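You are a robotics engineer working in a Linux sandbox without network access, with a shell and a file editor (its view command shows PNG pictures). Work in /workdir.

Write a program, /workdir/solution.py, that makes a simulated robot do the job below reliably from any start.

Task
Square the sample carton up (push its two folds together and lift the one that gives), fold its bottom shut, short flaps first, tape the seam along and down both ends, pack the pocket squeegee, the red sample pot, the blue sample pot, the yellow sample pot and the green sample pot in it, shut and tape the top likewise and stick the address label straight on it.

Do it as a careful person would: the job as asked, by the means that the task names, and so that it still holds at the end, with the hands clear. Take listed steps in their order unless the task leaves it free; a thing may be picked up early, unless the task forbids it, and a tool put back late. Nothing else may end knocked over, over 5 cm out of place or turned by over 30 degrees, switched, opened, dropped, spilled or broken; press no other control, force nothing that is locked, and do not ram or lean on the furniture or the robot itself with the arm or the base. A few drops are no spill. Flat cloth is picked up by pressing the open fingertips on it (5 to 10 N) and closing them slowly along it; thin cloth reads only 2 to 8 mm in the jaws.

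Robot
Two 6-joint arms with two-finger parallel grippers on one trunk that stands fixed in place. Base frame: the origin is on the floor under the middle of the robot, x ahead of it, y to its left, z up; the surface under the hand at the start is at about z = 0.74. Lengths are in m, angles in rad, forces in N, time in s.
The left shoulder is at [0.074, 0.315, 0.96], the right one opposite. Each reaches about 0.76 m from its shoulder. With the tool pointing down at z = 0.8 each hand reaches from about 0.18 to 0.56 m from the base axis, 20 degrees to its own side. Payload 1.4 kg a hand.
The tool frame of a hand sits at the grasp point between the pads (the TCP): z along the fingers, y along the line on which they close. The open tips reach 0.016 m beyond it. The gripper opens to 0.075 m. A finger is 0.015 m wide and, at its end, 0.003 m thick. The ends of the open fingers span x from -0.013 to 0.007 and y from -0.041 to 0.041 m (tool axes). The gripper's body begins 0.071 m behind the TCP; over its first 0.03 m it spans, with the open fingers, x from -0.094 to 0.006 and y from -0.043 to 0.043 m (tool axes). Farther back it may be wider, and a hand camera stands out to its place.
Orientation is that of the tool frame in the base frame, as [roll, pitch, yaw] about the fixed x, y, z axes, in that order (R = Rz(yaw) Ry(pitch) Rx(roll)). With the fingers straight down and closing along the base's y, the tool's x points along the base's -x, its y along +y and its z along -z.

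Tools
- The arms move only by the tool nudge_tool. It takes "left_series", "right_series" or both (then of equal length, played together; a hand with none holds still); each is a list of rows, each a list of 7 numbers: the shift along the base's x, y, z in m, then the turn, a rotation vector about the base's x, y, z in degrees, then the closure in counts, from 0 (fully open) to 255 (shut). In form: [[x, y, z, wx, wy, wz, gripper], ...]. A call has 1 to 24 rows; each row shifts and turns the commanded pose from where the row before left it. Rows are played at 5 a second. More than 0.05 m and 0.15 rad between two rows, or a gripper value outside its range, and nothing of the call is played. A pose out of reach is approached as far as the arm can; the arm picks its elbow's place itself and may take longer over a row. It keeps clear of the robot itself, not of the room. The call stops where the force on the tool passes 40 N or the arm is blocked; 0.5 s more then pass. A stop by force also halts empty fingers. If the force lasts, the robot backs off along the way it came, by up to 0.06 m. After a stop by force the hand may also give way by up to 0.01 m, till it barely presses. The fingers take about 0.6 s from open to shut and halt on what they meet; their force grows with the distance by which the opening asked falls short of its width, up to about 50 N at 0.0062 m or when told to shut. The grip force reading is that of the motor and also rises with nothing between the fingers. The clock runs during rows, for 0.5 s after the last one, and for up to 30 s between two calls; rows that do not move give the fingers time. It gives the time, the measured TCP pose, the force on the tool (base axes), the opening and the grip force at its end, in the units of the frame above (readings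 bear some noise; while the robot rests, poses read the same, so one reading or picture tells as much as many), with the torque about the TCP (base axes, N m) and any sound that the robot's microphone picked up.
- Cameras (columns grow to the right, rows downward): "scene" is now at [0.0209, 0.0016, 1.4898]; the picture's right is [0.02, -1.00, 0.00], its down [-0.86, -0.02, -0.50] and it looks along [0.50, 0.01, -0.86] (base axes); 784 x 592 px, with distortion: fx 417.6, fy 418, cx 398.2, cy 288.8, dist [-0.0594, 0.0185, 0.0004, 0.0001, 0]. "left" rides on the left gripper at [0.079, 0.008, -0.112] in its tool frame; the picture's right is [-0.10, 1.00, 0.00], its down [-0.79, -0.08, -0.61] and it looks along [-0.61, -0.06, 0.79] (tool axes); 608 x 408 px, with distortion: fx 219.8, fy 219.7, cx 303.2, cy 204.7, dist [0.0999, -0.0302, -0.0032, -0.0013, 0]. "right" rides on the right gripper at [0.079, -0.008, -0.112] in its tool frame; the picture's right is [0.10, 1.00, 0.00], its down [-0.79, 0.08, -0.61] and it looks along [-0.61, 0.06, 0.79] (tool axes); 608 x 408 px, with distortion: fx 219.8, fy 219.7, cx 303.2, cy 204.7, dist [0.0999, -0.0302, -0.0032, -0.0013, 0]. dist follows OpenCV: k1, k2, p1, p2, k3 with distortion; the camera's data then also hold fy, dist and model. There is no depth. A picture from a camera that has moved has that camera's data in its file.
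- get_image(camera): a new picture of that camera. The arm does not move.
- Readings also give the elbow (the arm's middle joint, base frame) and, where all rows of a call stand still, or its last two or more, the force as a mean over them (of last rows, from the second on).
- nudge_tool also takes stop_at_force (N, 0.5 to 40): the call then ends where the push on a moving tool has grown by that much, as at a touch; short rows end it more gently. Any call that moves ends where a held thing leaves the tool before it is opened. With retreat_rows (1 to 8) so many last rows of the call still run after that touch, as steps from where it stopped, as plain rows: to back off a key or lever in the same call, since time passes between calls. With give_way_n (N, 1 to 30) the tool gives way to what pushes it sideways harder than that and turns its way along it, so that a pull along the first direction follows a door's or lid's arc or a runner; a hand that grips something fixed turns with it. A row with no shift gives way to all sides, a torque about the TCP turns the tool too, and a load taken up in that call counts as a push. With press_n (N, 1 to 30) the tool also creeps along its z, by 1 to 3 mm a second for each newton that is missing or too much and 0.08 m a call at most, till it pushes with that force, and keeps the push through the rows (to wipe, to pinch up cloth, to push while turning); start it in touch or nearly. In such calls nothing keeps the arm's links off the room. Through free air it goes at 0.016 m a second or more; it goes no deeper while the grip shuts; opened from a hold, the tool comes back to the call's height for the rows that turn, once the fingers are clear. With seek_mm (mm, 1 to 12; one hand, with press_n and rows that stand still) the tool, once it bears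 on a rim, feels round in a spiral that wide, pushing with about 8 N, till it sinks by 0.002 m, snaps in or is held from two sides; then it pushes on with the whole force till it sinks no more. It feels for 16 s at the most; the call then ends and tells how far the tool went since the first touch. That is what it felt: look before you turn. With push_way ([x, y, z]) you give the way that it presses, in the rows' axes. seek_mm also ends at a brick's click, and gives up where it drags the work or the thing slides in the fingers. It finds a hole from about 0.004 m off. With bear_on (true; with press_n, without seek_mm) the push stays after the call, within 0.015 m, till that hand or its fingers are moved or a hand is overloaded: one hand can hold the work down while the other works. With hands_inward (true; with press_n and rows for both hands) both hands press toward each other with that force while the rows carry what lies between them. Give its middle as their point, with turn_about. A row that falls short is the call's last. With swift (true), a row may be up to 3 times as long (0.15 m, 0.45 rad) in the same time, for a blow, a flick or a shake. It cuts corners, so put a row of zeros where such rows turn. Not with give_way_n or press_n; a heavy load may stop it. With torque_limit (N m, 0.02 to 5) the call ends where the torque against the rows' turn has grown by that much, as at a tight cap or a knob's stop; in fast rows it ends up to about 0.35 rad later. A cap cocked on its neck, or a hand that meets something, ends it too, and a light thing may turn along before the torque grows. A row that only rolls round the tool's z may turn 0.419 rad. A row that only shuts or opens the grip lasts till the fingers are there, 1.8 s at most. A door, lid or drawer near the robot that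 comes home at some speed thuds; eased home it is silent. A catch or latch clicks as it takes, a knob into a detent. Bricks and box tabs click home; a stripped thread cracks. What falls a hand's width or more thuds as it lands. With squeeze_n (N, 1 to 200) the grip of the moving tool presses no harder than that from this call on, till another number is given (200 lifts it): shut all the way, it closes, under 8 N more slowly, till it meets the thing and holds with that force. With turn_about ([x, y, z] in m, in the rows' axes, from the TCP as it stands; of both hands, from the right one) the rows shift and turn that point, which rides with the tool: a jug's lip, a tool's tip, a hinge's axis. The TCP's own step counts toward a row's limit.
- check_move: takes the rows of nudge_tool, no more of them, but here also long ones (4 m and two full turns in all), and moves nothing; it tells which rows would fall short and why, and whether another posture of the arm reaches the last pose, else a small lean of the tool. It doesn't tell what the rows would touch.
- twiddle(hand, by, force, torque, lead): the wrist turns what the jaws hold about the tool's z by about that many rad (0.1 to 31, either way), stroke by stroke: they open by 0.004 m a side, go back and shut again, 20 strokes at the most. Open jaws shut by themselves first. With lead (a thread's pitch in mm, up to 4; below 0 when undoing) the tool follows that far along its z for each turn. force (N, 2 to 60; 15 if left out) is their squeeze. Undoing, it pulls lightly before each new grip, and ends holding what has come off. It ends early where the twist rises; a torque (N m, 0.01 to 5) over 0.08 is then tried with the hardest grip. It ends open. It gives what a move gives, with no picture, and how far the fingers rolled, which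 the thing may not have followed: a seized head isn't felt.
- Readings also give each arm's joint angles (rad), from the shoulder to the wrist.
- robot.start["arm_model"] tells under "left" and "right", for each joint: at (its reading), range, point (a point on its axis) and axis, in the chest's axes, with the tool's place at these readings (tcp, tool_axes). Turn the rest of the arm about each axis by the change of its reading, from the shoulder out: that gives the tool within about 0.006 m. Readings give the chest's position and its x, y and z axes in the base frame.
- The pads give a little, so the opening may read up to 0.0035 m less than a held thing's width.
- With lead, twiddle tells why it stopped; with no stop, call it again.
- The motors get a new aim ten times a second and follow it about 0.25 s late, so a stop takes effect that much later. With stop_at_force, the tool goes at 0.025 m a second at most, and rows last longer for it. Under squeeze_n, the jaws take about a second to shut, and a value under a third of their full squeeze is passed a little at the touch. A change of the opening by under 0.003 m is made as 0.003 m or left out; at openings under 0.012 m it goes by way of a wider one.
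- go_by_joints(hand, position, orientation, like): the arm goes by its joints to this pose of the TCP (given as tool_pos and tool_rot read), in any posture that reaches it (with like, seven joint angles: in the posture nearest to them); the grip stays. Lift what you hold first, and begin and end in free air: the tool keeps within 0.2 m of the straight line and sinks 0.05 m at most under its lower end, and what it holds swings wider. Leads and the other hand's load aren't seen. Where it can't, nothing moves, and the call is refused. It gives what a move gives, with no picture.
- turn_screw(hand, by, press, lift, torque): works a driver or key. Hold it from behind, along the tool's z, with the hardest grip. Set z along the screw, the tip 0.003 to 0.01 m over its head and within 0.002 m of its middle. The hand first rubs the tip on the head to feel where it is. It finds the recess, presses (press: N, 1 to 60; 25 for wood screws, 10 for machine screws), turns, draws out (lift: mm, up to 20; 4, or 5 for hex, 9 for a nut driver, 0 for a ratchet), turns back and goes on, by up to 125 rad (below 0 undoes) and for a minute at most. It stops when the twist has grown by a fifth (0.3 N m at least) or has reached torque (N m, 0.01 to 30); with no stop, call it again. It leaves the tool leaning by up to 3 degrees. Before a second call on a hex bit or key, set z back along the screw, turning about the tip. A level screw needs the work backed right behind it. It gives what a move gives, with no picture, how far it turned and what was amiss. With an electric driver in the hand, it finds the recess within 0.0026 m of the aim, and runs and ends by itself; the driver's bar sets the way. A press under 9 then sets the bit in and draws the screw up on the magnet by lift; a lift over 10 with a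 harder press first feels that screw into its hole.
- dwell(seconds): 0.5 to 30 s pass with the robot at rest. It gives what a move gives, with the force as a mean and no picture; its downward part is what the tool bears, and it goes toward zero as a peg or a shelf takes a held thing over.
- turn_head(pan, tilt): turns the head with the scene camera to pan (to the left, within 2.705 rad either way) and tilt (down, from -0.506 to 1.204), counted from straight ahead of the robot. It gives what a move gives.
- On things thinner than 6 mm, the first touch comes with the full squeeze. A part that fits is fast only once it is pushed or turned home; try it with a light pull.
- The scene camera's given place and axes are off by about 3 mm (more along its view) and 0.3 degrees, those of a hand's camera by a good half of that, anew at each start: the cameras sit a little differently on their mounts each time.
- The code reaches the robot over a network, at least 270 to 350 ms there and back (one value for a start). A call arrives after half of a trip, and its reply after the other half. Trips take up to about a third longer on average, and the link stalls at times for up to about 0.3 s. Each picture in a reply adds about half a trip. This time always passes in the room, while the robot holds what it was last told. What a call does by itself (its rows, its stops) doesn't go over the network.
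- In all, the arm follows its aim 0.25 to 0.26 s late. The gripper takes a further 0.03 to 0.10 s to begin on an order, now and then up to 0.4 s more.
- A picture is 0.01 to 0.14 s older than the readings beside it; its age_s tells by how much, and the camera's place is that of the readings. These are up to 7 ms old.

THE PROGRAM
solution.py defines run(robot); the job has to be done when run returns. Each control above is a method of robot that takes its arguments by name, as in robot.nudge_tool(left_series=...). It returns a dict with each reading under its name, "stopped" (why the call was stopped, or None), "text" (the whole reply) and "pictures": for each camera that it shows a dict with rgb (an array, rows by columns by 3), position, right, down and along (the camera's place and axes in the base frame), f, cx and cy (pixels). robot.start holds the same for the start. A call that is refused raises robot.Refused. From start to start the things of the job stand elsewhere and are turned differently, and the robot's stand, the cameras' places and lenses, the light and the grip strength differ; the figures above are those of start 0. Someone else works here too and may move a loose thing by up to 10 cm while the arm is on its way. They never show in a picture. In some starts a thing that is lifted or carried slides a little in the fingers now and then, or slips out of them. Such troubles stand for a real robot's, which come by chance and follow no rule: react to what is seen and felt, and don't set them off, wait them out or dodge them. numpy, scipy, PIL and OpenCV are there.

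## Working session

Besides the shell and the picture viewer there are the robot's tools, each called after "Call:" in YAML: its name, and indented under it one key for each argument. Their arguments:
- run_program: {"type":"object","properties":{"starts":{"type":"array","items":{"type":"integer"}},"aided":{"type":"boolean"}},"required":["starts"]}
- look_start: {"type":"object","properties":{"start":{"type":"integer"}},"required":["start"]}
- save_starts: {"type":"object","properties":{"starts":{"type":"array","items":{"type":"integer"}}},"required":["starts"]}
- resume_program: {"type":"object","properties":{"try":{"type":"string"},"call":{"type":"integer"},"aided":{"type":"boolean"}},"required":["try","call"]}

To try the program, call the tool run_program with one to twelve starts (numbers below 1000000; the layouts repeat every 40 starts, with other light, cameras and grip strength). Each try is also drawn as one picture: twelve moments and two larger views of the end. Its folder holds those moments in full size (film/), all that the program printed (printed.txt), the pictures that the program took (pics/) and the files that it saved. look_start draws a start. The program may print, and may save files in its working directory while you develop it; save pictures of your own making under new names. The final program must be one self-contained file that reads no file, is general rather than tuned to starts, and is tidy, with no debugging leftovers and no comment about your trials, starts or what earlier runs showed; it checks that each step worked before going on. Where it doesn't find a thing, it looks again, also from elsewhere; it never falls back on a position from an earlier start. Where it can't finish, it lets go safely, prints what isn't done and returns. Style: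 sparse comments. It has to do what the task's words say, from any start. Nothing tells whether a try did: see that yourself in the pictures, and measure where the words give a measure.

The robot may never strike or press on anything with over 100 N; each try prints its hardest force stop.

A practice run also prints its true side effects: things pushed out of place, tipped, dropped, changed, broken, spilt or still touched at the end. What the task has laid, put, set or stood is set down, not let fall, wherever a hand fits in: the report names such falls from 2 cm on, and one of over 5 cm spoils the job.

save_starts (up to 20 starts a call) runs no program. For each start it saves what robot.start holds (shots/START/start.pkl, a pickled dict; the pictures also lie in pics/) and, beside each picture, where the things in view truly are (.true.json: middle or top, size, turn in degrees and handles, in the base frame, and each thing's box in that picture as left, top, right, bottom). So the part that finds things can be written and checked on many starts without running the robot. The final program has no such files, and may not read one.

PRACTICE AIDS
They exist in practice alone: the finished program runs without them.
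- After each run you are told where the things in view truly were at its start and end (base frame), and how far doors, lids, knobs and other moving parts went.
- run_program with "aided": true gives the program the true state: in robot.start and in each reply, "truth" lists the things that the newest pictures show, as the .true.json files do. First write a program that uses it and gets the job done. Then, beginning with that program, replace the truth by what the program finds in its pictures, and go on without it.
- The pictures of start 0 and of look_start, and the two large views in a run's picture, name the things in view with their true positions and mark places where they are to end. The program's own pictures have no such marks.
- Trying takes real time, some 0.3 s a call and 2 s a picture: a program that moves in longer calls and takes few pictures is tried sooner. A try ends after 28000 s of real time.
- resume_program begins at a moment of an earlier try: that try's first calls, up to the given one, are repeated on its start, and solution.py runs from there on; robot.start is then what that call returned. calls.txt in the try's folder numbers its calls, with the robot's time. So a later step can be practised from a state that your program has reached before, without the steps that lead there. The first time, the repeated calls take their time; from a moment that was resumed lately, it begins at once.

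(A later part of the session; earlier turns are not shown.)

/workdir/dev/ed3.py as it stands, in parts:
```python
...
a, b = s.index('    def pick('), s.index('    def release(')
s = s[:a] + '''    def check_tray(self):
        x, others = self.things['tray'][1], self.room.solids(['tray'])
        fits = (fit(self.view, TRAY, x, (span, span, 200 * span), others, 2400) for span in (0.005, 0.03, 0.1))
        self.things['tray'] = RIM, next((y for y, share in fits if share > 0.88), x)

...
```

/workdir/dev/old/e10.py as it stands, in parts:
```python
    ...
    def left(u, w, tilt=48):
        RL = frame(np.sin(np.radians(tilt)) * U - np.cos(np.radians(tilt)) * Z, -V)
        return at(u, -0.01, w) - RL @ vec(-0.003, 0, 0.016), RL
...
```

View /workdir/runs/081_start90/film.png

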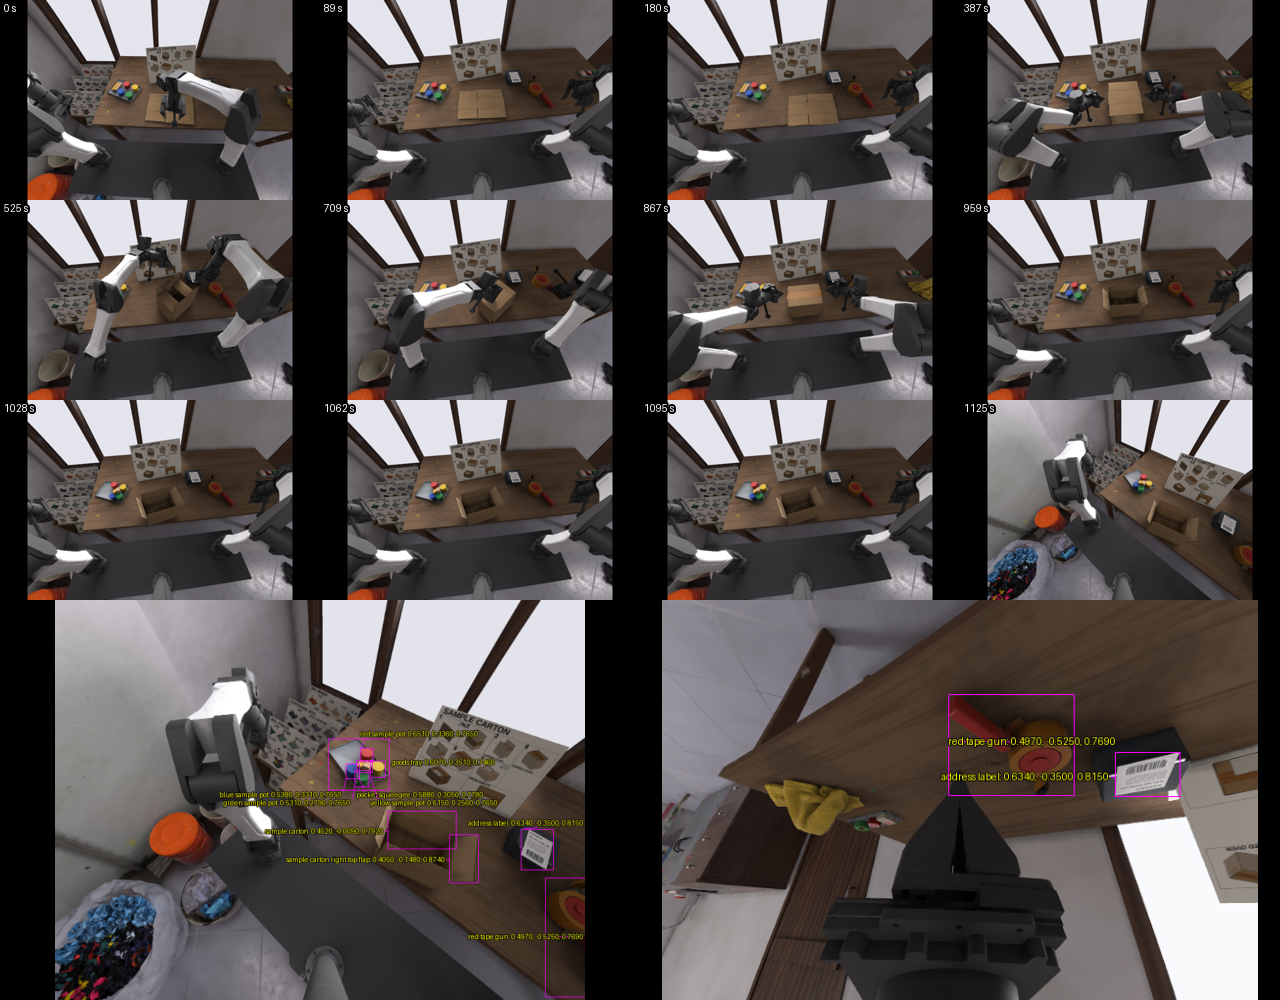

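```bash
cd /workdir; ls runs/081_start90/pics | grep png | tail -36 | tr '\n' ' '; sed -n 425,456p runs/081_start90/calls.txt | cut -c1-200; cat dev/pack.py
```

```text
315_scene.png 326_scene.png 388_scene.png 392_scene.png 403_scene.png 406_scene.png 420_scene.png 423_scene.png 438_scene.png 441_scene.png 449_scene.png 452_scene.png 462_scene.png 464_scene.png 467_left.png 482_scene.png 484_scene.png 486_scene.png 488_scene.png 490_left.png 492_left.png 494_left.png 497_scene.png 499_scene.png 501_scene.png 503_scene.png 505_left.png 507_left.png 509_left.png 512_scene.png 514_scene.png 516_scene.png 518_scene.png 520_left.png 522_left.png 524_left.png 425 981.0 s nudge_tool
426 982.7 s nudge_tool
427 985.5 s nudge_tool
428 987.5 s nudge_tool
429 991.4 s nudge_tool
430 991.8 s get_image
431 995.0 s turn_head
432 995.4 s get_image
433 998.3 s nudge_tool
434 1002.3 s nudge_tool
435 1002.7 s get_image
436 1004.8 s nudge_tool
437 1005.9 s nudge_tool
438 1007.0 s nudge_tool
439 1008.2 s nudge_tool
440 1009.3 s nudge_tool
441 1010.4 s nudge_tool
442 1013.4 s nudge_tool
443 1015.3 s nudge_tool
444 1019.5 s nudge_tool
445 1020.7 s nudge_tool
446 1022.2 s nudge_tool
447 1023.3 s go_by_joints
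448 1026.4 s nudge_tool
449 1028.1 s turn_head
450 1028.4 s get_image
451 1031.7 s turn_head
452 1032.0 s get_image
453 1036.3 s turn_head
454 1036.7 s get_image
455 1040.4 s turn_head
456 1040.8 s get_image


PINCH = vec(-0.003, 0, 0.008)
FLOOR = 0.008
# The hand's pitch in taking each thing, and its stations along the carton's floor: along, across, turn, roll, pitch.
# The hand just fits between the flaps. The red pot sweeps the squeegee to the left end.
SLOTS = {'squeegee': (7, [(0.016, 0, 10, 8, 11)]),
         'red': (6, [(0.06, 0, 0, 0, 30), (0.045, 0, 0, 0, 21), (0.03, 0, 0, 0, 12), (0.011, 0, 0, 0, 3), (0.013, 0.034, 0, 16, 4)]),
         'blue': (6, [(0.058, -0.008, 0, 0, 30), (0.045, -0.022, 0, -8, 21), (0.03, -0.036, 0, -17, 13), (0.011, -0.036, 0, -16, 4)]),
         'yellow': (42, [(0.072, 0.004, 0, 0, 44), (0.076, 0.04, 12, 14, 45)]),
         'green': (42, [(0.074, -0.022, -8, -10, 45)])}
HANGING_BEADS = beads((0, -0.012, 0.07), (0, 0.012, 0.07), 0.018, 2)
LABEL_BEADS = np.concatenate([beads((0.02, y, -0.01), (0.075, y, -0.062), 0.012, 4) for y in (-0.03, 0, 0.03)])


def tilted(turn, roll, pitch):
    return rot(Z, turn) @ rot(X, roll) @ rot(Y, -pitch) @ DOWN


def aligned(name, x, turn):
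    """The thing's place with the turn that it takes on between jaws of that turn."""
    return vec(x[0], x[1], turn if name in POTS else turn + (x[2] - turn + 90) // 180 * 180)


def gripping(name, x, turn, roll, pitch):
    o, C = standing_at(x)
    R = tilted(turn, roll, pitch)
    if name in POTS:
        return o + 0.037 * Z - R @ PINCH, R
    ahead = C[:, 0] * np.sign(C[:, 0] @ rot(Z, turn)[:, 0])
    return o + 0.033 * ahead + (0.016 + 0.03 * abs(R[2, 1])) * Z - R @ PINCH, R


def beads_of(name, x):
    return carried(POT_BEADS if name in POTS else SQUEEGEE_BEADS, *standing_at(x))


class Job(Folder):
    """Packs and labels the carton."""

    def plan_grip(self, name, x, pitch):
        """The hand's turn, roll and pitch for a thing, as near to that pitch as there is room, and that room."""
        room = self.room.judge('left', [name], 0.068)

        def worth(d):
            askew = abs(aligned(name, x, d[0])[2] - x[2]) % 360 if name not in POTS else 0.0
            askew = min(askew, 360 - askew)
            pose = gripping(name, x, *d)
            margin = min(self.body.margin('left', shifted(pose, d * X)) for d in (0, 0.008))
            return (min(room(pose), 0.006) - 0.06 * max(0, 0.25 - margin) - 0.00002 * (abs(d[2] - pitch) + askew + 3 * abs(d[1]))
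                    - 0.0005 * (max(0, abs(d[2] - pitch) - 12) / 8 + max(0, askew - 20) + max(0, abs(d[1]) - 15)))
        turns = range(-110, 111, 20) if name in POTS else (x[2] + 90) % 180 - 90 + vec(-180, 0, 180)
        radial = heading(-homeward('left', x))
        starts = sorted(((t, 0, p) for t in turns for p in (pitch, pitch + 12, 30)), key=lambda d: 1e-6 * abs(d[0] - radial) - worth(d))
        best = max((climb(worth, d, (15, 5, 8), 90, 0.0059) for d in starts[:2]), key=worth)
        return best, room(gripping(name, x, *best))

    def check_tray(self):
        x, others = self.things['tray'][1], self.room.solids(['tray'])
        fits = (fit(self.view, TRAY, x, (span, span, 200 * span), others, 2400) for span in (0.005, 0.03, 0.1))
        self.things['tray'] = RIM, next((y for y, share in fits if share > 0.88), x)

    def pick(self, name, pitch):
        """Lifts a thing with the left hand. Gives the hand's angles, or nothing if the thing did not come along."""
        body, plans = self.body, []

        def grasp(x):
            angles, room = self.plan_grip(name, x, pitch)
            if room < -0.008:
                raise Trouble(f'the hand has no room at the {name}')
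            plans.append(angles)
            return gripping(name, x, *angles)

        def grips_well():
            return (0.044 if name in POTS else 0.027) < body.width('left') < 0.062
        pose = self.hover('left', name, grasp, 0.068)
        body.jaws(left=0, rows=7, squeeze_n=14)
        if grips_well():
            x = aligned(name, self.things.pop(name)[1], plans[-1][0])
            self.room.held['left'] = held_by(pose, beads_of(name, x))
            self.in_hand, self.upright = (name, plans[-1]), pose[1].T @ rot(Z, x[2])
            self.rise(0.08, 'left', skip=['tray'])
            if grips_well():
                return plans[-1]
            if self.has_hold():
                body.move(left=pose, step=0.012)
        self.release(0.068)
        self.rise(0.08, 'left', skip=[name])
        return None

    def has_hold(self):
        if self.body.width('left') > 0.012:
            return True
        self.in_hand, self.room.held['left'] = None, NOTHING
        return False

    def release(self, opening):
        self.body.jaws(left=opening)
        self.in_hand, self.room.held['left'] = None, NOTHING

    def bring_near(self, name, angles, pitch):
        """Sets the held thing down where the hand can take it anew at that pitch."""
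        room, load, spots = self.room.judge('left', width=0.068), self.room.held['left'], []
        blocks = Blocks(self.room.blocks())
        for reach in np.arange(0.28, 0.5, 0.025):
            for turn in range(-50, 61, 6):
                x = vec(*vec(0.06, 0.3) + reach * rot(Z, turn)[:2, 0], turn)
                gaps = blocks.clearance(beads_of(name, x)) - 0.01, 0.3 * (x[0] - self.room.edge - 0.05)
                if min(gaps) > 0:
                    spots.append((min(*gaps, room(gripping(name, x, turn, *angles[1:])), room(gripping(name, x, turn, 0, pitch)), 0.015) - 0.00002 * abs(turn), x))
        if not spots:
            raise Trouble(f'no free place to take the {name} anew')
        x = max(spots, key=lambda spot: spot[0])[1]
        pose = shifted(gripping(name, x, x[2], *angles[1:]), -0.003 * Z)
        ways = self.ways_up({'left': pose}, 0.085)
        self.room.travel(left=ways['left'][-1])
        if self.has_hold():
            self.descend({'left': ways['left'][1:]})
            self.body.move(left=pose, step=0.008)
            self.things[name] = SHAPES[name], vec(*(pose[0] + pose[1] @ load[:, :3].mean(0))[:2], heading((pose[1] @ self.upright)[:, 0]))
            self.release(0.068)
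            self.rise(0.08, 'left', skip=[name])
            return True
        return False

    def floor_stations(self, name, x):
        o, C = standing_at(x)
        poses = []
        for along, across, *angles in SLOTS[name][1]:
            R = C @ tilted(*angles)
            balls = carried(self.room.held['left'], np.zeros(3), R)
            p = o + C @ vec(along, across, 0) - R @ PINCH
            poses.append((vec(p[0], p[1], TABLE + FLOOR - (balls[:, 2] - balls[:, 3]).min()), R))
        return poses

    def way_out(self, x, pose):
        """Poses that lead up out of the carton: straight past the things in it, then as the flaps leave room."""
        room = self.room.judge('left', ['carton'], 0.062, self.room.held['left'], WELL.blocks(x[:3]))
        return [pose, shifted(pose, 0.025 * Z)] + way_up(room, shifted(pose, 0.05 * Z), 0.14, PINCH, 0.02)

    def carry_over(self, name, pose):
        """Brings a thing over the carton. The squeegee is held by one end, so it needs room to hang down."""
        if name in POTS:
            return self.room.travel(left=pose)
        held = self.room.held['left']
        self.room.held['left'] = np.r_[held, HANGING_BEADS]
        try:
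            way = self.ways_up({'left': pose}, 0.055)['left']
            self.room.travel(left=way[-1])
        finally:
            self.room.held['left'] = held
        self.body.move(left=way[-2::-1], step=0.02)

    def lower_in(self, name):
        """Brings the held thing down to the carton's floor. Gives its stations there, or nothing if the way is blocked."""
        body = self.body
        floor = self.floor_stations(name, self.carton)
        way = self.way_out(self.carton, shifted(floor[0], 0.004 * Z))
        self.carry_over(name, way[-1])
        if not self.has_hold() or not self.in_place():
            return None
        body.settle('left')
        for k in (5, 3, 2, 1, 0):
            body.move(left=way[k:][-2::-1] if k == 5 else way[k:k + 1], step=0.012)
            if body.pose('left')[0][2] - way[k][0][2] > 0.011 or not self.has_hold():
                body.relax('left')
                body.move(left=way[k + 1:], step=0.025)
                return None
            if k > 1:
                body.settle('left', tries=1)
        return floor

    def put_in(self, name):
        body = self.body
        for _ in range(3):
            floor = self.lower_in(name)
            if floor:
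                body.move(left=[shifted(pose, 0.003 * Z) for pose in floor] + floor[-1:], step=0.006, turn=0.05, rest=2)
                self.release(0.062)
                body.move(left=self.way_out(self.carton, floor[-1])[1:], step=0.02)
                self.packed.append(name)
            self.park('left')
            self.see_carton()
            if floor or not self.has_hold():
                return bool(floor)
            if self.packing_room(self.carton) < -0.005:
                break
        raise Trouble(f'the {name} does not go into the carton')

    def packing_room(self, x):
        o, C = standing_at(x)
        poses = [touch(o + C @ vec(s, w, height), C @ tilted(0, 470 * w, pitch))
                 for s, w, height, pitch in ((0.016, 0, 0.012, 11), (0.012, 0, 0.1, 3), (0.013, 0.034, 0.09, 4), (0.013, -0.034, 0.09, 4), (0.08, 0, 0.03, 45))]
        return self.room.spare([{'left': pose} for pose in poses])

    def spread(self):
        """Bends the short flaps outward, so that the hand does not land on their edges."""
        body, self.loose = self.body, {'short': 16}

        def station(x, angle, moment=0.0):
            return {h: inside_short_flap(h, self.rim(x), angle, moment) for h in SIDE}
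        x = self.begin(lambda x: station(x, 14), 0.05, lambda x: self.room.spare([station(x, a) for a in (14, -55)]), (0.39, -0.05, -85))
        body.through([station(x, a, np.interp(-a, (-5, 0, 30, 55), (0, 0.08, 0.2, 0.25))) for a in np.linspace(5, -55, 7)], step=0.012)
        body.wait(6)
        body.through([station(x, a, moment) for a, moment in ((-45, 0.15), (-30, 0.05), (-15, 0), (0, 0))], step=0.012)
        self.expect(short=-25)
        if self.finish(0.05, walls=2, short=12)[[5, 7]].max() > -8:
            raise Trouble('the top flaps do not stay open')

    def pack(self, name):
        pitch = SLOTS[name][0]
        self.arrange(self.packing_room, (0.38, -0.025, -76), pressed=False)
        for _ in range(6):
            self.search('left', name, also=[other for other in POTS if other in self.things and other != name])
            self.check_tray()
            angles = self.pick(name, pitch)
            if angles is None:
                continue
            if abs(angles[2] - pitch) > 11 or abs(angles[1]) > 8:
                self.bring_near(name, angles, pitch)
            elif self.put_in(name):
                return self.body.jaws(left=0, rows=1, squeeze_n=200)
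        raise Trouble(f'the {name} could not be packed')

    def label_grip(self, x, more=()):
        """The room for the hand at the label's end, and its dip and turn."""
        o, C = standing_at(x)
        room = self.room.judge('right', ['feeder', 'carton'], 0.03, more=[FEEDER.blocks(x)[0], *more])
        options = [(min(0.008, *(room(pinching(o + 0.075 * Z - back * C[:, 1], C[:, 1], dip, turn)) for back in (0.043, 0.088)))
                    - 0.00005 * (abs(dip - 28) + abs(turn - 9)), dip, turn) for dip in (28, 36, 44) for turn in (9, 0, 22, -12)]
        return max(options)

    def label_place(self, x):
        c, u, w = self.top(x)
        return c - 0.029 * w, u

    def labelling_room(self, x):
        middle, u = self.label_place(x)
        o, C = standing_at(self.things['feeder'][1])
        _, dip, turn = self.grip_for_label
        hand = np.concatenate(arm_beads('right', pinching(o + 0.075 * Z - 0.07 * C[:, 1], C[:, 1], dip, turn), 0.03))
        stations = [{'right': laying(middle, -u, 0.075, turn)}, {'right': shifted(laying(middle, -u, 0.008, turn), 0.03 * u)},
                    {h: on_label(h, middle, u, 0.05, 5) for h in SIDE}]
        return min(self.room.spare(stations, (0.045, 0.045)), Blocks(Carton(270).blocks(x)).clearance(hand) - 0.01)

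    def peel(self):
        body = self.body
        for _ in range(3):
            self.search('right', 'feeder')
            x = self.things['feeder'][1]
            (o, C), (_, dip, turn) = standing_at(x), self.label_grip(x, Carton(270).blocks(self.carton))
            along, end = C[:, 1], o + 0.075 * Z - 0.043 * C[:, 1]
            body.jaws(right=0.04, rows=1)
            ways = self.ways_up({'right': pinching(end - 0.03 * along, along, dip, turn)}, 0.08)
            self.room.travel(right=ways['right'][-1])
            if paper_share(body.look('right'), o + 0.075 * Z, 0.04 * along, 0.022 * C[:, 0]) > 0.4:
                break
        self.descend(ways)
        body.move(right=pinching(end, along, dip, turn), step=0.01)
        body.settle('right')
        body.jaws(right=0)
        self.label_turn, self.room.held['right'] = turn, held_by(pinching(np.zeros(3), X, 25, turn), LABEL_BEADS)
        pull = (0.012, 0.003), (0.03, 0.012), (0.045, 0.04), (0.045, 0.08)
        body.move(right=[pinching(end - back * along + up * Z, along, dip, turn) for back, up in pull], step=0.006)
        body.move(right=pinching(end - 0.045 * along + 0.16 * Z, along, 30, turn), step=0.015)

    def lay_label(self, middle, u):
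        self.body.move(right=[laying(middle, -u, height, self.label_turn) for height in (0.062, 0.045, 0.025, 0.008)], step=0.006)

    def leave_label(self, middle, u):
        """Draws the open fingers off the label's end."""
        self.body.jaws(right=0.012)
        turn, self.label_turn, self.room.held['right'] = self.label_turn, None, NOTHING
        self.body.move(right=[shifted(laying(middle, -u, height, turn), back * u) for height, back in ((0.01, 0.03), (0.05, 0.035))], step=0.008)

    def smooth_label(self, middle, u):
        """The left hand holds the label down while the right one lets go; then both stroke it from the middle out."""
        body = self.body
        body.jaws(left=0.045, rows=1)
        self.room.held['right'] = NOTHING
        self.room.travel(left=on_label('left', middle, u, 0.02, 0, 0.07))
        body.move(left=on_label('left', middle, u, 0.02, 0, 0.015))
        body.settle('left')
        body.follow([{'left': on_label('left', middle, u, 0.02, force)} for force in (2, 5)], limit=4, yielding=['left'], step=0.008)
        self.leave_label(middle, u)
        body.jaws(right=0.045, rows=1)
        body.move(right=[on_label('right', middle, u, 0.03, 0, 0.06), on_label('right', middle, u, 0.012, 0, 0.02)], step=0.025)
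        body.settle('right')
        strokes = (0.02, 0.012), (0.025, 0.025), (0.038, 0.038), (0.052, 0.052)
        body.follow([{h: on_label(h, middle, u, along, 5) for h, along in zip(SIDE, both)} for both in strokes], limit=4, yielding=SIDE, step=0.008)
        body.let_up(*SIDE)

    def label(self):
        def over(x):
            middle, u = self.label_place(x)
            return {'right': laying(middle, -u, 0.08, self.label_turn)}
        if self.label_turn is None:
            self.grip_for_label = self.label_grip(self.things['feeder'][1])
            self.arrange(self.labelling_room, (0.41, -0.06, -90))
            self.peel()
        middle, u = self.label_place(self.begin(over, 0.04))
        if paper_share(self.look(), middle - 0.02 * u + 0.04 * Z, 0.02 * (u + Z), 0.02 * cross(Z, u)) < 0.2:
            self.label_turn, self.room.held['right'] = None, NOTHING
            raise Trouble('the label did not come along')
        self.lay_label(middle, u)
        self.smooth_label(middle, u)
        middle, u = self.label_place(self.finish(0.06))
        if paper_share(self.seen[1], middle, 0.045 * u, 0.028 * cross(Z, u)) < 0.5:
            raise Trouble('the label does not lie in its place')

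    def lay_down(self):
        if self.in_hand and self.has_hold():
            self.bring_near(*self.in_hand, SLOTS[self.in_hand[0]][0])
        if self.body.load['right'][0]:
            self.return_gun()

    def return_label(self):
        if self.label_turn is not None:
            o, C = standing_at(self.things['feeder'][1])
            self.room.travel(right=laying(o + 0.075 * Z, C[:, 1], 0.09, self.label_turn))
            self.lay_label(o + 0.075 * Z, -C[:, 1])
            self.leave_label(o + 0.075 * Z, -C[:, 1])

    def withdraw(self):
        """Parks the hands; if one cannot get there, the robot is left to find the way."""
        for last_resort, h in product((False, True), SIDE):
            try:
                self.park(h)
            except Halted:
                if last_resort:
                    self.body.anchor(h, PARK[h])

    def let_go(self, for_good):
        """Takes the hands off the work and lays down what they hold."""
        busy = [h for h in SIDE if self.body.pose(h)[0][2] < PARK[h][0][2] - 0.02 or self.body.goal[h][2].any()]
        lift = [lambda: self.body.let_up(*busy), lambda: self.rise(0.08, *busy)]
        for action in lift * bool(busy) + [self.lay_down] + [self.return_label] * for_good + [self.withdraw, self.lay_down, self.park]:
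            try:
                action()
            except (Trouble, self.body.robot.Refused):
                continue

    def attempt(self, step):
        """Does a step, if need be anew from where the things then stand."""
        self.loose = {}
        for tries_left in (3, 2, 1, 0):
            try:
                if tries_left < 3 and self.seen:
                    self.lay_down()
                    self.see_carton(**self.loose)
                return step()
            except (Trouble, self.body.robot.Refused):
                self.let_go(not tries_left)
                if not tries_left:
                    raise

    def steps(self):
        closing = [('fold the short {} flaps', self.fold_short), ('fold the long {} flaps', self.fold_long), ('tape the {}', self.tape)]
        return ([('look round', self.take_stock), ('square the carton', self.square_up), ('turn it bottom up', self.turn_bottom_up)]
                + [(text.format('bottom'), step) for text, step in closing] + [('stand it upright', self.stand_upright), ('open its top', self.spread)]
                + [(f'pack the {name}' + ' pot' * (name in POTS), lambda name=name: self.pack(name)) for name in SLOTS]
                + [(text.format('top'), step) for text, step in closing] + [('stick the label on', self.label), ('lay the tape gun as it lay', self.straighten_gun)])


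def run(robot):
    job = Job(robot)
    steps = job.steps()
    for i, (_, step) in enumerate(steps):
        try:
            job.attempt(step)
        except (Trouble, robot.Refused) as trouble:
            print(f'Stopped, as {trouble}. Not done:', '; '.join(text for text, _ in steps[i:]))
            return
```

```bash
cd /workdir; python3 -c "
from PIL import Image
d='runs/081_start90/pics/'
ims=[Image.open(d+n) for n in ['467_left.png','490_left.png','492_left.png','494_left.png']]
S=Image.new('RGB',(1216,816))
for i,m in enumerate(ims): S.paste(m,((i%2)*608,(i//2)*408))
S.save('pics/b.png')
"
```

```text
(no output)
```

View /workdir/pics/b.png

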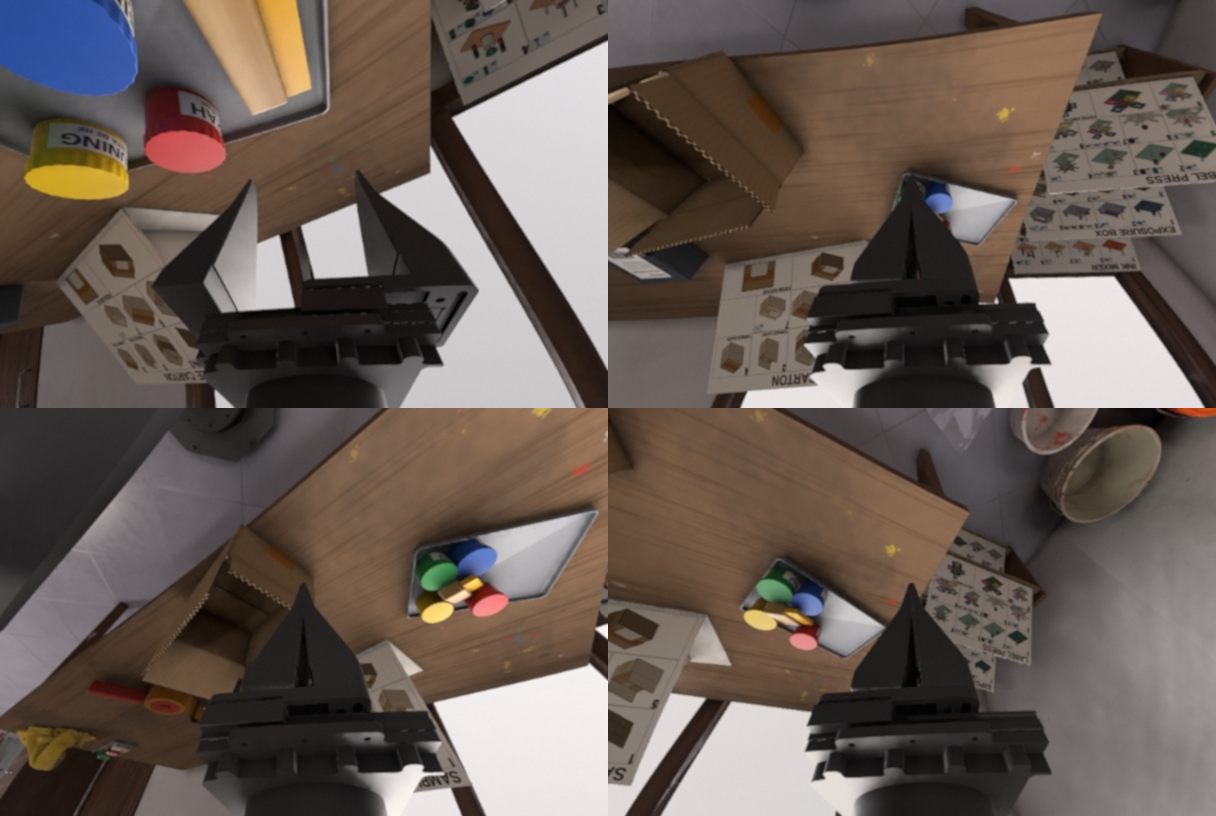

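```bash
cd /workdir; cat > solution.py <<'E'
def run(robot):
    print(robot.start['text'][:900])
    for c in ('left', 'scene', 'right'):
        robot.get_image(camera=c)
E
cat dev/room.py
```

```text
def beads(a, b, radius, count):
    return np.c_[np.linspace(a, b, count), np.full(count, radius)]


def finger_beads():
    z = np.linspace(0.0145, -0.068, 9)
    thick = np.interp(z, (-0.05, -0.012, 0.016), (0.022, 0.006, 0.003))
    back = np.interp(z, (-0.068, -0.038, -0.009, 0.016), (-0.075, -0.056, -0.033, -0.013))
    return np.concatenate([beads((0.007 - t / 2, t / 2, z), (x + t / 2, t / 2, z), t / 2, 4) for z, t, x in zip(z, thick, back)])


FINGER = finger_beads()
PALM = np.concatenate([beads((-0.009, y, -0.086), (-0.079, y, -0.086), 0.016, 4) for y in (-0.028, 0, 0.028)] + [
    beads((-0.044, 0, -0.115), (-0.044, 0, -0.166), 0.032, 3), beads((-0.01, 0, -0.135), (0.07, 0, -0.122), 0.007, 6), [(0.083, 0, -0.117, 0.019)]])
FOREARM = np.c_[np.linspace((0, 0, 0.01), (0.225, 0, 0.06), 8), (0.066, 0.07, 0.07, 0.068, 0.062, 0.054, 0.046, 0.04)]
NOTHING = np.zeros((0, 4))
TIP = vec(-0.003, 0, 0.016)
TRUNK = [(vec(0.02, 0, 0.77), np.eye(3), vec(0.148, 0.43, 0.102), 0.0), (vec(0, 0, 1.2), np.eye(3), vec(0.05, 0.05, 0.32), 0.05),
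         *((vec(0.06, y, 0.92), np.eye(3), vec(0.068, 0.068, 0.07), 0.068) for y in (-0.3, 0.3))]


def carried(balls, p, R):
    return np.c_[p + balls[:, :3] @ R.T, balls[:, 3]]


def arm_beads(h, pose, width=0.0, load=NOTHING):
    """Balls (x, y, z, radius) that cover the load and the fingers, and those that cover the rest of the arm."""
    finger = FINGER + vec(0, width / 2, 0, 0)
    q = ik(h, *pose[:2])[0]
    _, _, P, axes = chain(h, q)
    wrist = P[4] + np.outer((0, 0.5, 0, 0), P[3] - P[4]) + np.outer((0, 0, 0.037, 0.075), SIDE[h] * axes[4])
    links = np.r_[np.c_[np.r_[wrist, P[1] + np.outer((0.55, 0.75), P[2] - P[1])], np.full(6, 0.04)],
                  carried(FOREARM, P[2], _rz(-SIDE[h] * q[0]) @ _ry(q[1] + q[2] - PI / 2))]
    return carried(np.r_[load, finger, finger * vec(1, -1, 1, 1)], *pose[:2]), np.r_[carried(PALM, *pose[:2]), links]


class Blocks:
    """Boxes (middle, axes, half sizes, rounding about their z) to keep clear of."""

    def __init__(self, blocks):
        self.middle, self.R, self.half, self.rounding = map(np.array, zip(*blocks))

    def clearance(self, balls):
        d, r = abs((balls[:, :3] - self.middle[:, None]) @ self.R) - self.half[:, None], self.rounding[:, None]

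        def outside(a, b):
            return np.hypot(np.maximum(a, 0), np.maximum(b, 0)) + np.minimum(np.maximum(a, b), 0)
        return (outside(outside(d[..., 0] + r, d[..., 1] + r) - r, d[..., 2]) - balls[:, 3]).min()


def between(a, b):
    return (cdist(a[:, :3], b[:, :3]) - a[:, None, 3] - b[None, :, 3]).min()


def standing_at(x):
    return vec(x[0], x[1], TABLE), rot(Z, x[2])


class Room:
    """What stands where, and how the arms get about in between."""

    def __init__(self, body):
        self.body, self.things, self.known, self.edge = body, {}, {}, 0.0
        self.held, self.unknown_below = dict.fromkeys(SIDE, NOTHING), TABLE + 0.09
        self.fixed, self.trunk = list(TRUNK), Blocks(TRUNK)

    def add_poster(self, ends):
        u = unit(vec(*ends[1] - ends[0], 0))
        R = frame(rot(u, 15) @ Z, u)
        self.fixed.append((vec(*ends.mean(0), TABLE) + R @ vec(0, -0.02, 0.14), R, vec(max(np.linalg.norm(ends[1] - ends[0]) / 2, 0.21), 0.02, 0.145), 0.0))

    def solids(self, skip=()):
        for name, (shape, x) in self.things.items():
            if self.known.get(name, (None,))[0] is not x:
                self.known[name] = x, shape.blocks(x)
        return [block for name in self.things if name not in skip for block in self.known[name][1]]

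    def blocks(self, skip=()):
        return self.fixed + self.solids(skip)

    def judge(self, h, skip=(), width=0.0, load=NOTHING, more=(), apart=False):
        """A function that tells how much room, in m, a pose leaves; 0.1 rad to a joint's limit counts as 0.01 m."""
        blocks = Blocks(self.blocks(skip) + list(more))
        other = OTHER[h]
        beside = np.concatenate(arm_beads(other, self.body.pose(other), self.body.width(other), self.held[other]))

        def room(pose):
            tips, arm = arm_beads(h, pose, width, load)
            balls = np.r_[tips, arm]
            return min(0.1 * self.body.margin(h, pose), blocks.clearance(balls), (arm[:, 2] - arm[:, 3]).min() - TABLE,
                       between(balls, beside) if apart else 1.0)
        return room

    def spare(self, stations, widths=(0.0, 0.0), loads=(NOTHING, NOTHING)):
        """The least room that the left and the right hand have, beside the carton, at these stations."""
        blocks, least = Blocks(self.blocks(['carton'])), 1.0
        for station in stations:
            arms = []
            for h, pose in station.items():
                tips, arm = arm_beads(h, pose, widths[h == 'right'], loads[h == 'right'])
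                arms.append(np.r_[tips, arm])
                least = min(least, 0.1 * self.body.margin(h, pose), blocks.clearance(arms[-1]), (arm[:, 2] - arm[:, 3]).min() - TABLE)
                if len(pose) > 2 and self.trunk.clearance(arm) < 0.02 + 0.004 * np.linalg.norm(pose[2][:3]):
                    least = min(least, self.trunk.clearance(arm_beads(h, self.body.command(h, pose))[1]) + 0.008)
            if len(arms) == 2:
                gap = between(*arms)
                least = min(least, gap + 0.004, 2.5 * gap - 0.008)
        return least

    def route(self, h, goal):
        """Poses through free air to the goal, straight in the joints or by a detour."""
        cal, width = self.body.cal[h], max(self.body.width(h), self.body.opening(h))
        room = self.judge(h, width=width, load=self.held[h], apart=True, more=[(vec(0.6, 0, self.unknown_below - 0.1), np.eye(3), vec(1, 1, 0.1), 0.0)])
        ends = self.body.aim(h), goal
        q0, q1 = (np.clip(cal.joints(*pose[:2])[0], Q_MIN + 0.07, Q_MAX - 0.07) for pose in ends)
        tight = [room(pose) for pose in ends]
        rng, detours = np.random.default_rng(0), []
        for _ in range(150):
            shares = np.sort(rng.uniform(0, 1, rng.integers(1, 3))).round(rng.integers(0, 2))
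            raised = vec(0, -0.25, -0.1, 0.1, 0, 0) + vec(0.25, 0.2, 0.25, 0.35, 0.25, 0.2) * rng.normal(size=(len(shares), 6))
            detours.append([q0, *np.clip(q0 + shares[:, None] * (q1 - q0) + raised * rng.uniform(0.3, 1.5), Q_MIN + vec(0.25, 0.25, 0.6, 0.25, 0.25, 0.25), Q_MAX - 0.25), q1])
        best = -1.0, None
        for way in [[q0, q1]] + sorted(detours, key=lambda w: np.linalg.norm(np.diff(w, axis=0), axis=1).sum()):
            stations = np.concatenate([np.linspace(a, b, int(abs(b - a).max() / 0.085) + 2)[1:] for a, b in zip(way, way[1:])])
            worst = 1.0
            for q in rng.permutation(stations):
                need = min(0.015, *(t + 0.02 * np.linalg.norm(q - e) for t, e in zip(tight, (q0, q1))))
                worst = min(worst, room(cal.true(*chain(h, q)[:2])) - need)
                if worst < best[0]:
                    break
            if worst > best[0]:
                best = worst, stations
            if worst > -0.003:
                break
        return [cal.true(*chain(h, q)[:2]) for q in best[1][:-1]] + [goal], best[0]

    def travel(self, **goals):
        """Takes the hands through free air, together if their ways stay apart."""
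        self.body.relax(*goals)
        for h in self.body.astray & set(goals):
            self.body.anchor(h)
        ways = {h: self.route(h, goal) for h, goal in goals.items()}
        if len(ways) == 2:
            n = max(len(way) for way, _ in ways.values())
            even = {h: way + way[-1:] * (n - len(way)) for h, (way, _) in ways.items()}
            gaps = [between(*(np.concatenate(arm_beads(h, even[h][k], self.body.width(h), self.held[h])) for h in SIDE)) for k in range(n)]
            if min(gaps) > min(0.03, gaps[0] - 0.003, gaps[-1] - 0.003) and min(spare for _, spare in ways.values()) > -0.01:
                return self.body.move(**even, step=0.049, turn=0.148)
            for h in sorted(ways, key=lambda h: -ways[h][1]):
                self.travel(**{h: goals[h]})
        else:
            self.body.move(**{h: way for h, (way, _) in ways.items()}, step=0.049, turn=0.148)


def climb(worth, start, scale, rounds=150, enough=np.inf):
    """The numbers near start that are worth the most."""
    rng, best = np.random.default_rng(0), vec(*start)
    most = worth(best)
    for size in np.geomspace(1.0, 0.06, rounds):
        if most > enough:
            break
        trial = best + size * vec(*scale) * rng.normal(size=len(best)) * (rng.random(len(best)) < 0.75)
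        value = worth(trial)
        if value > most:
            best, most = trial, value
    return best


def eased(room, pose, pivot, shift=0.0, enough=0.012):
    """The pose, turned about a point of the tool and shifted sideways as little as gives it enough room."""
    point = pose[0] + pose[1] @ pivot

    def bent(d):
        R = expm(0.15 * d[:3]) @ pose[1]
        return point + shift * vec(d[3], d[4], 0) - R @ pivot, R
    return bent(climb(lambda d: min(room(bent(d)), enough) - 0.0006 * np.linalg.norm(d), np.zeros(5), np.ones(5), 130, enough - 1e-4))


def way_up(room, pose, height, pivot=TIP, step=0.028):
    """Poses that lead up from this one, bent as far as the reach and the things around ask."""
    way, count = [pose[:2]], int(np.ceil(height / step))
    for k in range(count):
        way.append(eased(room, shifted(way[-1], height / count * Z), pivot, 0.005, min(0.014, room(pose) + 0.003 * (k + 1))))
    return way
```

Call:
resume_program:
  try: "081_start90"
  call: 443

```text
start 90: the program ran to its end; ended at 1017 s after 3 calls; force stops 0; side effects: sample squeegee is still touched; picture: runs/082_start90/film.png
truly, at the start (base frame, m): sample carton middle [0.452, 0.03, 0.742], turned -93.0 degrees; pocket squeegee middle [0.637, 0.424, 0.755], turned 161.0 degrees; sample carton inside top [0.408, 0.032, 0.818], turned -93.0 degrees; red sample pot middle [0.647, 0.335, 0.765], turned 146.0 degrees; blue sample pot middle [0.567, 0.368, 0.765], turned 155.0 degrees; yellow sample pot middle [0.614, 0.256, 0.765], turned 164.0 degrees; green sample pot middle [0.535, 0.289, 0.765], turned 173.0 degrees; address label middle [0.634, -0.35, 0.815], turned -90.0 degrees; sample carton back bottom flap middle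 [0.355, -0.115, 0.751], turned to 0.0 degrees (shut 90.0, open 0.0); sample carton front bottom flap middle [0.363, 0.035, 0.742], turned to 0.0 degrees (shut 90.0, open 0.0); sample carton left bottom flap middle [0.369, 0.065, 0.748], turned to 0.0 degrees (shut 90.0, open 0.0); sample carton back wall middle [0.444, -0.12, 0.751], turned to 178.0 degrees (shut 90.0, open 0.0); sample carton left wall middle [0.454, 0.06, 0.748], turned to 2.0 degrees (shut 90.0, open 0.0); sample carton back top flap middle [0.532, -0.125, 0.751], turned to 0.0 degrees (shut 90.0, open 0.0); sample carton front top flap middle [0.541, 0.025, 0.742], turned to 0.0 degrees (shut 90.0, open 0.0); sample carton left top flap middle [0.539, 0.055, 0.748], turned to 0.0 degrees (shut 90.0, open 0.0)
truly, at the end (base frame, m): sample carton middle [0.452, -0.009, 0.792], turned -77.0 degrees; pocket squeegee middle [0.65, 0.428, 0.794], turned 147.0 degrees; red sample pot middle [0.647, 0.335, 0.765], turned 146.0 degrees; blue sample pot middle [0.568, 0.368, 0.765], turned 155.0 degrees; yellow sample pot middle [0.615, 0.257, 0.765], turned 164.0 degrees; green sample pot middle [0.535, 0.289, 0.765], turned 173.0 degrees; address label middle [0.634, -0.35, 0.815], turned -90.0 degrees; goods tray middle [0.608, 0.352, 0.746], turned 158.0 degrees; red tape gun middle [0.497, -0.525, 0.769], turned 20.0 degrees; sample carton right top flap middle [0.405, -0.148, 0.874], turned to -24.7 degrees (shut 90.0, open 0.0)
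truly, parts that move: sample carton back bottom flap turns from 90 (shut) to 0 (open) degrees: 0 at the start, 0 to 90.4 on the way, 90.2 at the end; sample carton front bottom flap turns from 90 (shut) to 0 (open) degrees: 0 at the start, -0.8 to 90.4 on the way, 90.2 at the end; sample carton left bottom flap turns from 90 (shut) to 0 (open) degrees: 0 at the start, 0 to 149.3 on the way, 89.9 at the end; sample carton back wall turns from 90 (shut) to 0 (open) degrees: 178 at the start, 45 to 178 on the way, 92 at the end; sample carton left wall turns from 90 (shut) to 0 (open) degrees: 2 at the start, 2 to 135 on the way, 88 at the end; sample carton back top flap turns from 90 (shut) to 0 (open) degrees: 0 at the start, -0.9 to 2.9 on the way, 0.6 at the end; sample carton front top flap turns from 90 (shut) to 0 (open) degrees: 0 at the start, -0.7 to 5 on the way, 0.7 at the end; sample carton left top flap turns from 90 (shut) to 0 (open) degrees: 0 at the start, -47.7 to 1.4 on the way, -21.8 at the end
time_s: 1015.3
left_tool_pos: [0.666, 0.4145, 0.8417]
left_tool_rot: [2.934, 0.571, 2.606]
left_force: [-13.8, -3.1, -0.6]
left_moment: [0.06, -0.06, 0.05]
left_gripper_width: 0.0539
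left_finger_force: 14.3
left_joint angles: [-0.201, 1.176, 0.0, 0.621, 0.773, 1.367, -0.616]
left_elbow: [0.3179, 0.3528, 1.061]
right_tool_pos: [0.2656, -0.5273, 0.99]
right_tool_rot: [-3.089, 0.449, 2.625]
right_force: [0.4, 0.0, -1.5]
right_moment: [0.01, 0.0, 0.01]
right_gripper_width: 0.0
right_finger_force: 43.8
right_joint angles: [-0.841, -0.119, 0.0, 1.916, 0.901, 1.482, -0.293]
right_elbow: [0.053, -0.2921, 1.2219]
left joints allow a turn about the tool's z of: [1.396, -0.524]
chest position: [0.0001, -0.0001, 0.9601]
chest axes: [[1.0, 0.0, 0.0], [0.0, 1.0, 0.0], [0.0, 0.0, 1.0]]
head pan, tilt: [0.398, 1.0]
```

```bash
cd /workdir; cp dev/final_081.py solution.py; ls runs/082_start90/pics | tail -8; python3 -c "
from PIL import Image
import glob
d='runs/082_start90/pics/'
l=Image.open(sorted(glob.glob(d+'*left.png'))[-1]); s=Image.open(sorted(glob.glob(d+'*scene.png'))[-1])
S=Image.new('RGB',(1392,592)); S.paste(l,(0,0)); S.paste(s,(608,0)); S.save('pics/b.png')
"; cat dev/arms.py
```

```text
498_left.json
498_left.png
499_scene.json
499_scene.png
500_right.json
500_right.png


class Trouble(Exception):
    """A step that could not be done."""


class Halted(Trouble):
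    """A move that the robot cut short."""


def pressing(pose, force=(0, 0, 0), point=None):
    """A pose together with the force that the hand is to exert there at a point."""
    p, R = pose[:2]
    force = np.asarray(force, float)
    return p, R, np.r_[force, cross((p if point is None else point) - p, force)]


def blend(a, b, t):
    return a[0] + t * (b[0] - a[0]), expm(t * logm(b[1] @ a[1].T)) @ a[1], a[2] + t * (b[2] - a[2])


def shifted(pose, d):
    return (pose[0] + d, *pose[1:])


class Calibration:
    """How an arm truly stands: joint zeros, shift and turn of its foot, shift and turn of its camera."""
    SIGMA = np.r_[np.radians([0.6, 0.6, 1.0, 4.0, 3.0, 1.0]), [0.012] * 3, np.radians([0.4, 0.7, 0.3]),
                  [0.0017] * 3, np.radians([0.2] * 3)]

    def __init__(self, hand, x=None):
        self.hand = hand
        self.x = np.zeros(18) if x is None else x
        self.foot = vec(0.06, 0.3 * SIDE[hand], 0.92)
        self.tilt = expm(self.x[9:12])

    def true(self, p, R):
        p, R = chain(self.hand, ik(self.hand, p, R)[0] + self.x[:6])[:2]
        return self.foot + self.tilt @ (p - self.foot) + self.x[6:9], self.tilt @ R

    def joints(self, p, R):
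        q, margin = ik(self.hand, self.foot + self.tilt.T @ (p - self.x[6:9] - self.foot), self.tilt.T @ R)
        q = q - self.x[:6]
        return q, min(np.min(q - Q_MIN), np.min(Q_MAX - q), margin)

    def read(self, p, R):
        return chain(self.hand, self.joints(p, R)[0])[:2]

    def camera(self, reading, place, axes):
        p, R = self.true(*reading)
        to_true = R @ reading[1].T
        return p + to_true @ (place - reading[0]) + R @ self.x[12:15], R @ expm(self.x[15:18]) @ R.T @ to_true @ axes


class Body:
    """The two arms and the cameras, in true coordinates. Forces are made by bending the soft joints."""
    STIFFNESS = vec(80, 80, 70, 10, 11, 10)

    def __init__(self, robot):
        self.robot = robot
        self.last = robot.start
        self.cal = {h: Calibration(h) for h in SIDE}
        self.grip = {h: 0.0 for h in SIDE}
        self.load = {h: (0.0, np.zeros(3)) for h in SIDE}
        self.head, self.heard = np.zeros(6), ''
        self.sent, self.goal, self.trim, self.astray = {}, {}, {}, set()
        for h in SIDE:
            self.rebase(h, self.reading(h))

    def rebase(self, h, sent):
        self.sent[h], self.goal[h], self.trim[h] = sent, pressing(self.pose(h)), np.zeros(6)

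    def anchor(self, h, pose=None):
        """Makes the robot's commanded pose known again, here or at that pose; for a hand in free air."""
        p, R = self.cal[h].read(*pose) if pose else self.reading(h)
        try:
            self.call('go_by_joints', hand=h, position=list(p), orientation=list(Rotation.from_matrix(R).as_euler('xyz')),
                      like=self.last[h + '_joint angles'])
        except self.robot.Refused:
            return
        self.rebase(h, (p, R))
        self.astray.discard(h)

    def call(self, name, **args):
        reply = getattr(self.robot, name)(**args)
        if 'left_tool_pos' in reply:
            self.last = reply
        self.heard += ' '.join(line for line in reply['text'].split('\n') if 'heard' in line)
        return reply

    def reading(self, h):
        return np.array(self.last[h + '_tool_pos']), Rotation.from_euler('xyz', self.last[h + '_tool_rot']).as_matrix()

    def pose(self, h):
        return self.cal[h].true(*self.reading(h))

    def aim(self, h):
        return self.goal[h][:2]

    def lag(self, h):
        return self.pose(h)[0] - self.aim(h)[0]

    def width(self, h):
        return self.last[h + '_gripper_width']

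    def opening(self, h):
        return max(self.width(h) * (self.grip[h] == 255), 0.075 * (1 - self.grip[h] / 255))

    def margin(self, h, pose):
        """How far, in rad, the joints stay from their limits, also when they are bent for a push."""
        q, margin = self.cal[h].joints(*pose[:2])
        if len(pose) > 2 and pose[2].any():
            q = q + self.bend(h, q, pose[2])
            margin = min(margin, np.min(q - Q_MIN) + 0.04, np.min(Q_MAX - q) + 0.04)
        return margin

    def look(self, camera='scene'):
        view = View(self.call('get_image', camera=camera)['pictures'][camera])
        view.name = camera
        view.given = view.p, view.R
        view.hands = {h: (*self.pose(h), self.width(h)) for h in SIDE}
        if camera == 'scene':
            view.p, view.R = view.p + view.R @ self.head[:3], view.R @ expm(self.head[3:])
        else:
            view.reading = self.reading(camera)
            view.p, view.R = self.cal[camera].camera(view.reading, *view.given)
        return view

    def bend(self, h, q, push):
        p, R, points, axes = chain(h, q)
        weight, centre = self.load[h]
        force, moment = push[:3] + weight * Z, push[3:] + cross(R @ centre, weight * Z)
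        return (axes * (np.cross(p - points, force) + moment)).sum(1) / self.STIFFNESS

    def command(self, h, pose):
        """The pose to ask for, so that the arm gets to this one under its load and its push."""
        q = self.cal[h].joints(*pose[:2])[0]
        q = q + self.bend(h, q, pose[2]) + self.trim[h]
        return chain(h, np.clip(q, Q_MIN + vec(0.06, 0.06, 0.27, 0.06, 0.06, 0.06), Q_MAX - 0.06))[:2]

    def move(self, left=None, right=None, step=0.04, turn=0.12, rest=0, **options):
        """Takes each hand through its poses; lists of equal length are played in step."""
        ways = {h: w if isinstance(w, list) else [w] for h, w in (('left', left), ('right', right)) if w is not None}
        legs = max(len(w) for w in ways.values())
        ways = {h: [self.goal[h]] + [s if len(s) > 2 else pressing(s) for s in w + [w[-1]] * (legs - len(w))]
                for h, w in ways.items()}
        stations = {h: [] for h in ways}
        for i in range(legs):
            n = 1
            for h, w in ways.items():
                (p0, R0), (p1, R1) = (stations[h] or [self.sent[h]])[-1], self.command(h, w[i + 1])
                n = max(n, int(np.ceil(max(np.linalg.norm(p1 - p0) / step, np.linalg.norm(logm(R1 @ R0.T)) / turn) - 0.01)))
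            for h, w in ways.items():
                stations[h] += [self.command(h, blend(w[i], w[i + 1], (k + 1) / n)) for k in range(n)]
        for h, w in ways.items():
            stations[h] += [stations[h][-1]] * rest
            self.goal[h] = w[-1]
        self.play(stations, **options)

    def through(self, stations, **options):
        self.move(**{h: [s[h] for s in stations] for h in stations[0]}, **options)

    def wait(self, seconds):
        count = int(np.ceil(seconds / 30))
        for _ in range(count):
            self.call('dwell', seconds=max(0.5, seconds / count))

    def rows(self, h, way):
        """The rows that lead through commanded poses, and the pose after each."""
        rows, poses, (p, R) = [], [], self.sent[h]
        for p1, R1 in way:
            d, w = p1 - p, logm(R1 @ R.T)
            cut = min(1.0, 0.049 / (np.linalg.norm(d) + 1e-9), 0.148 / (np.linalg.norm(w) + 1e-9))
            rows.append([round(float(v), 6) for v in (*(d * cut), *np.degrees(w * cut), self.grip[h])])
            p, R = p + d * cut, expm(w * cut) @ R
            poses.append((p, R))
        return rows, poses

    def play(self, stations, **options):
        done, lost, total = 0, 0.0, len(next(iter(stations.values())))
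        size = int(np.ceil(total / np.ceil(total / 24)))
        while done < total:
            parts = {h: self.rows(h, way[done:done + size]) for h, way in stations.items()}
            reply = self.call('nudge_tool', **{h + '_series': rows for h, (rows, _) in parts.items()}, **options)
            short = re.findall(r'(\w+) hand out of reach.*?\(row (\d+).*?short by ([\d.]+) m and ([\d.]+) rad', reply['text'])
            count = min([size, total - done] + [int(row) for _, row, _, _ in short])
            done += count
            lost += sum(float(shift) + 0.1 * float(turn) + 0.001 for _, _, shift, turn in short)
            self.sent.update({h: poses[count - 1] for h, (_, poses) in parts.items()})
            strayed = list(stations) if reply['stopped'] else [h for h, *_ in short]
            self.astray.update(SIDE if reply['stopped'] else strayed)
            if reply['stopped'] or lost > 0.013:
                for h in stations:
                    self.rebase(h, self.reading(h) if h in strayed else self.sent[h])
                raise Halted('an arm was stopped' if reply['stopped'] else 'a pose is out of reach')

    def settle(self, *hands, tries=2, within=0.0015):
        """Trims the command until the readings meet the goal; for hands that touch nothing."""
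        for _ in range(tries):
            off = {}
            for h in hands:
                (p, R), (p1, R1) = self.aim(h), self.pose(h)
                if np.linalg.norm(p - p1) > within or np.linalg.norm(logm(R @ R1.T)) > 10 * within:
                    error = self.cal[h].joints(p, R)[0] - self.cal[h].joints(p1, R1)[0]
                    self.trim[h] = self.trim[h] + np.clip(error, -0.5 / self.STIFFNESS - 0.01, 0.5 / self.STIFFNESS + 0.01)
                    off[h] = self.goal[h]
            if not off:
                return
            self.move(**off)

    def correct(self, h, limit, yielding):
        """Bends the joints further by what they lag; a yielding hand may lag along its push."""
        (p, R, push), now = self.goal[h], self.pose(h)
        if yielding and np.linalg.norm(push[:3]) > 0.1:
            n = unit(push[:3])
            lever = np.cross(push[:3], push[3:]) / (push[:3] @ push[:3])
            p = p + n * (n @ (now[0] + now[1] @ R.T @ lever - p - lever))
        q = self.cal[h].joints(p, R)[0]
        trim = self.trim[h] + 0.8 * (q - self.cal[h].joints(*now)[0])
        self.trim[h] = trim * min(1.0, limit / (np.linalg.norm(self.extra(h, trim)) + 1e-9))

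    def extra(self, h, trim=None):
        """The force at the TCP that a trim of the joints amounts to."""
        p, _, points, axes = chain(h, self.cal[h].joints(*self.aim(h))[0])
        weight = 1 / np.sqrt(self.STIFFNESS)
        torque = self.STIFFNESS * (self.trim[h] if trim is None else trim)
        return np.linalg.lstsq(np.cross(axes, p - points) * weight[:, None], torque * weight, rcond=None)[0]

    def follow(self, poses, limit=15, yielding=(), **options):
        """Goes through poses (by hand) one at a time and makes up for the lag after each."""
        for pose in poses:
            self.move(**pose, **options)
            for h in pose:
                self.correct(h, limit, h in yielding)

    def relax(self, *hands):
        for h in hands:
            self.trim[h] = np.zeros(6)

    def let_up(self, *hands):
        """Takes the push off the hands where they stand."""
        self.relax(*hands)
        self.move(**{h: self.pose(h) for h in hands}, step=0.012)

    def jaws(self, rows=4, left=None, right=None, **options):
        """Sets the openings, in m."""
        hands = {h: w for h, w in (('left', left), ('right', right)) if w is not None}
        for h, w in hands.items():
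            self.grip[h] = float(np.clip(round(255 * (1 - w / 0.075)), 0, 255))
        self.play({h: [self.sent[h]] * rows for h in hands}, **options)
```

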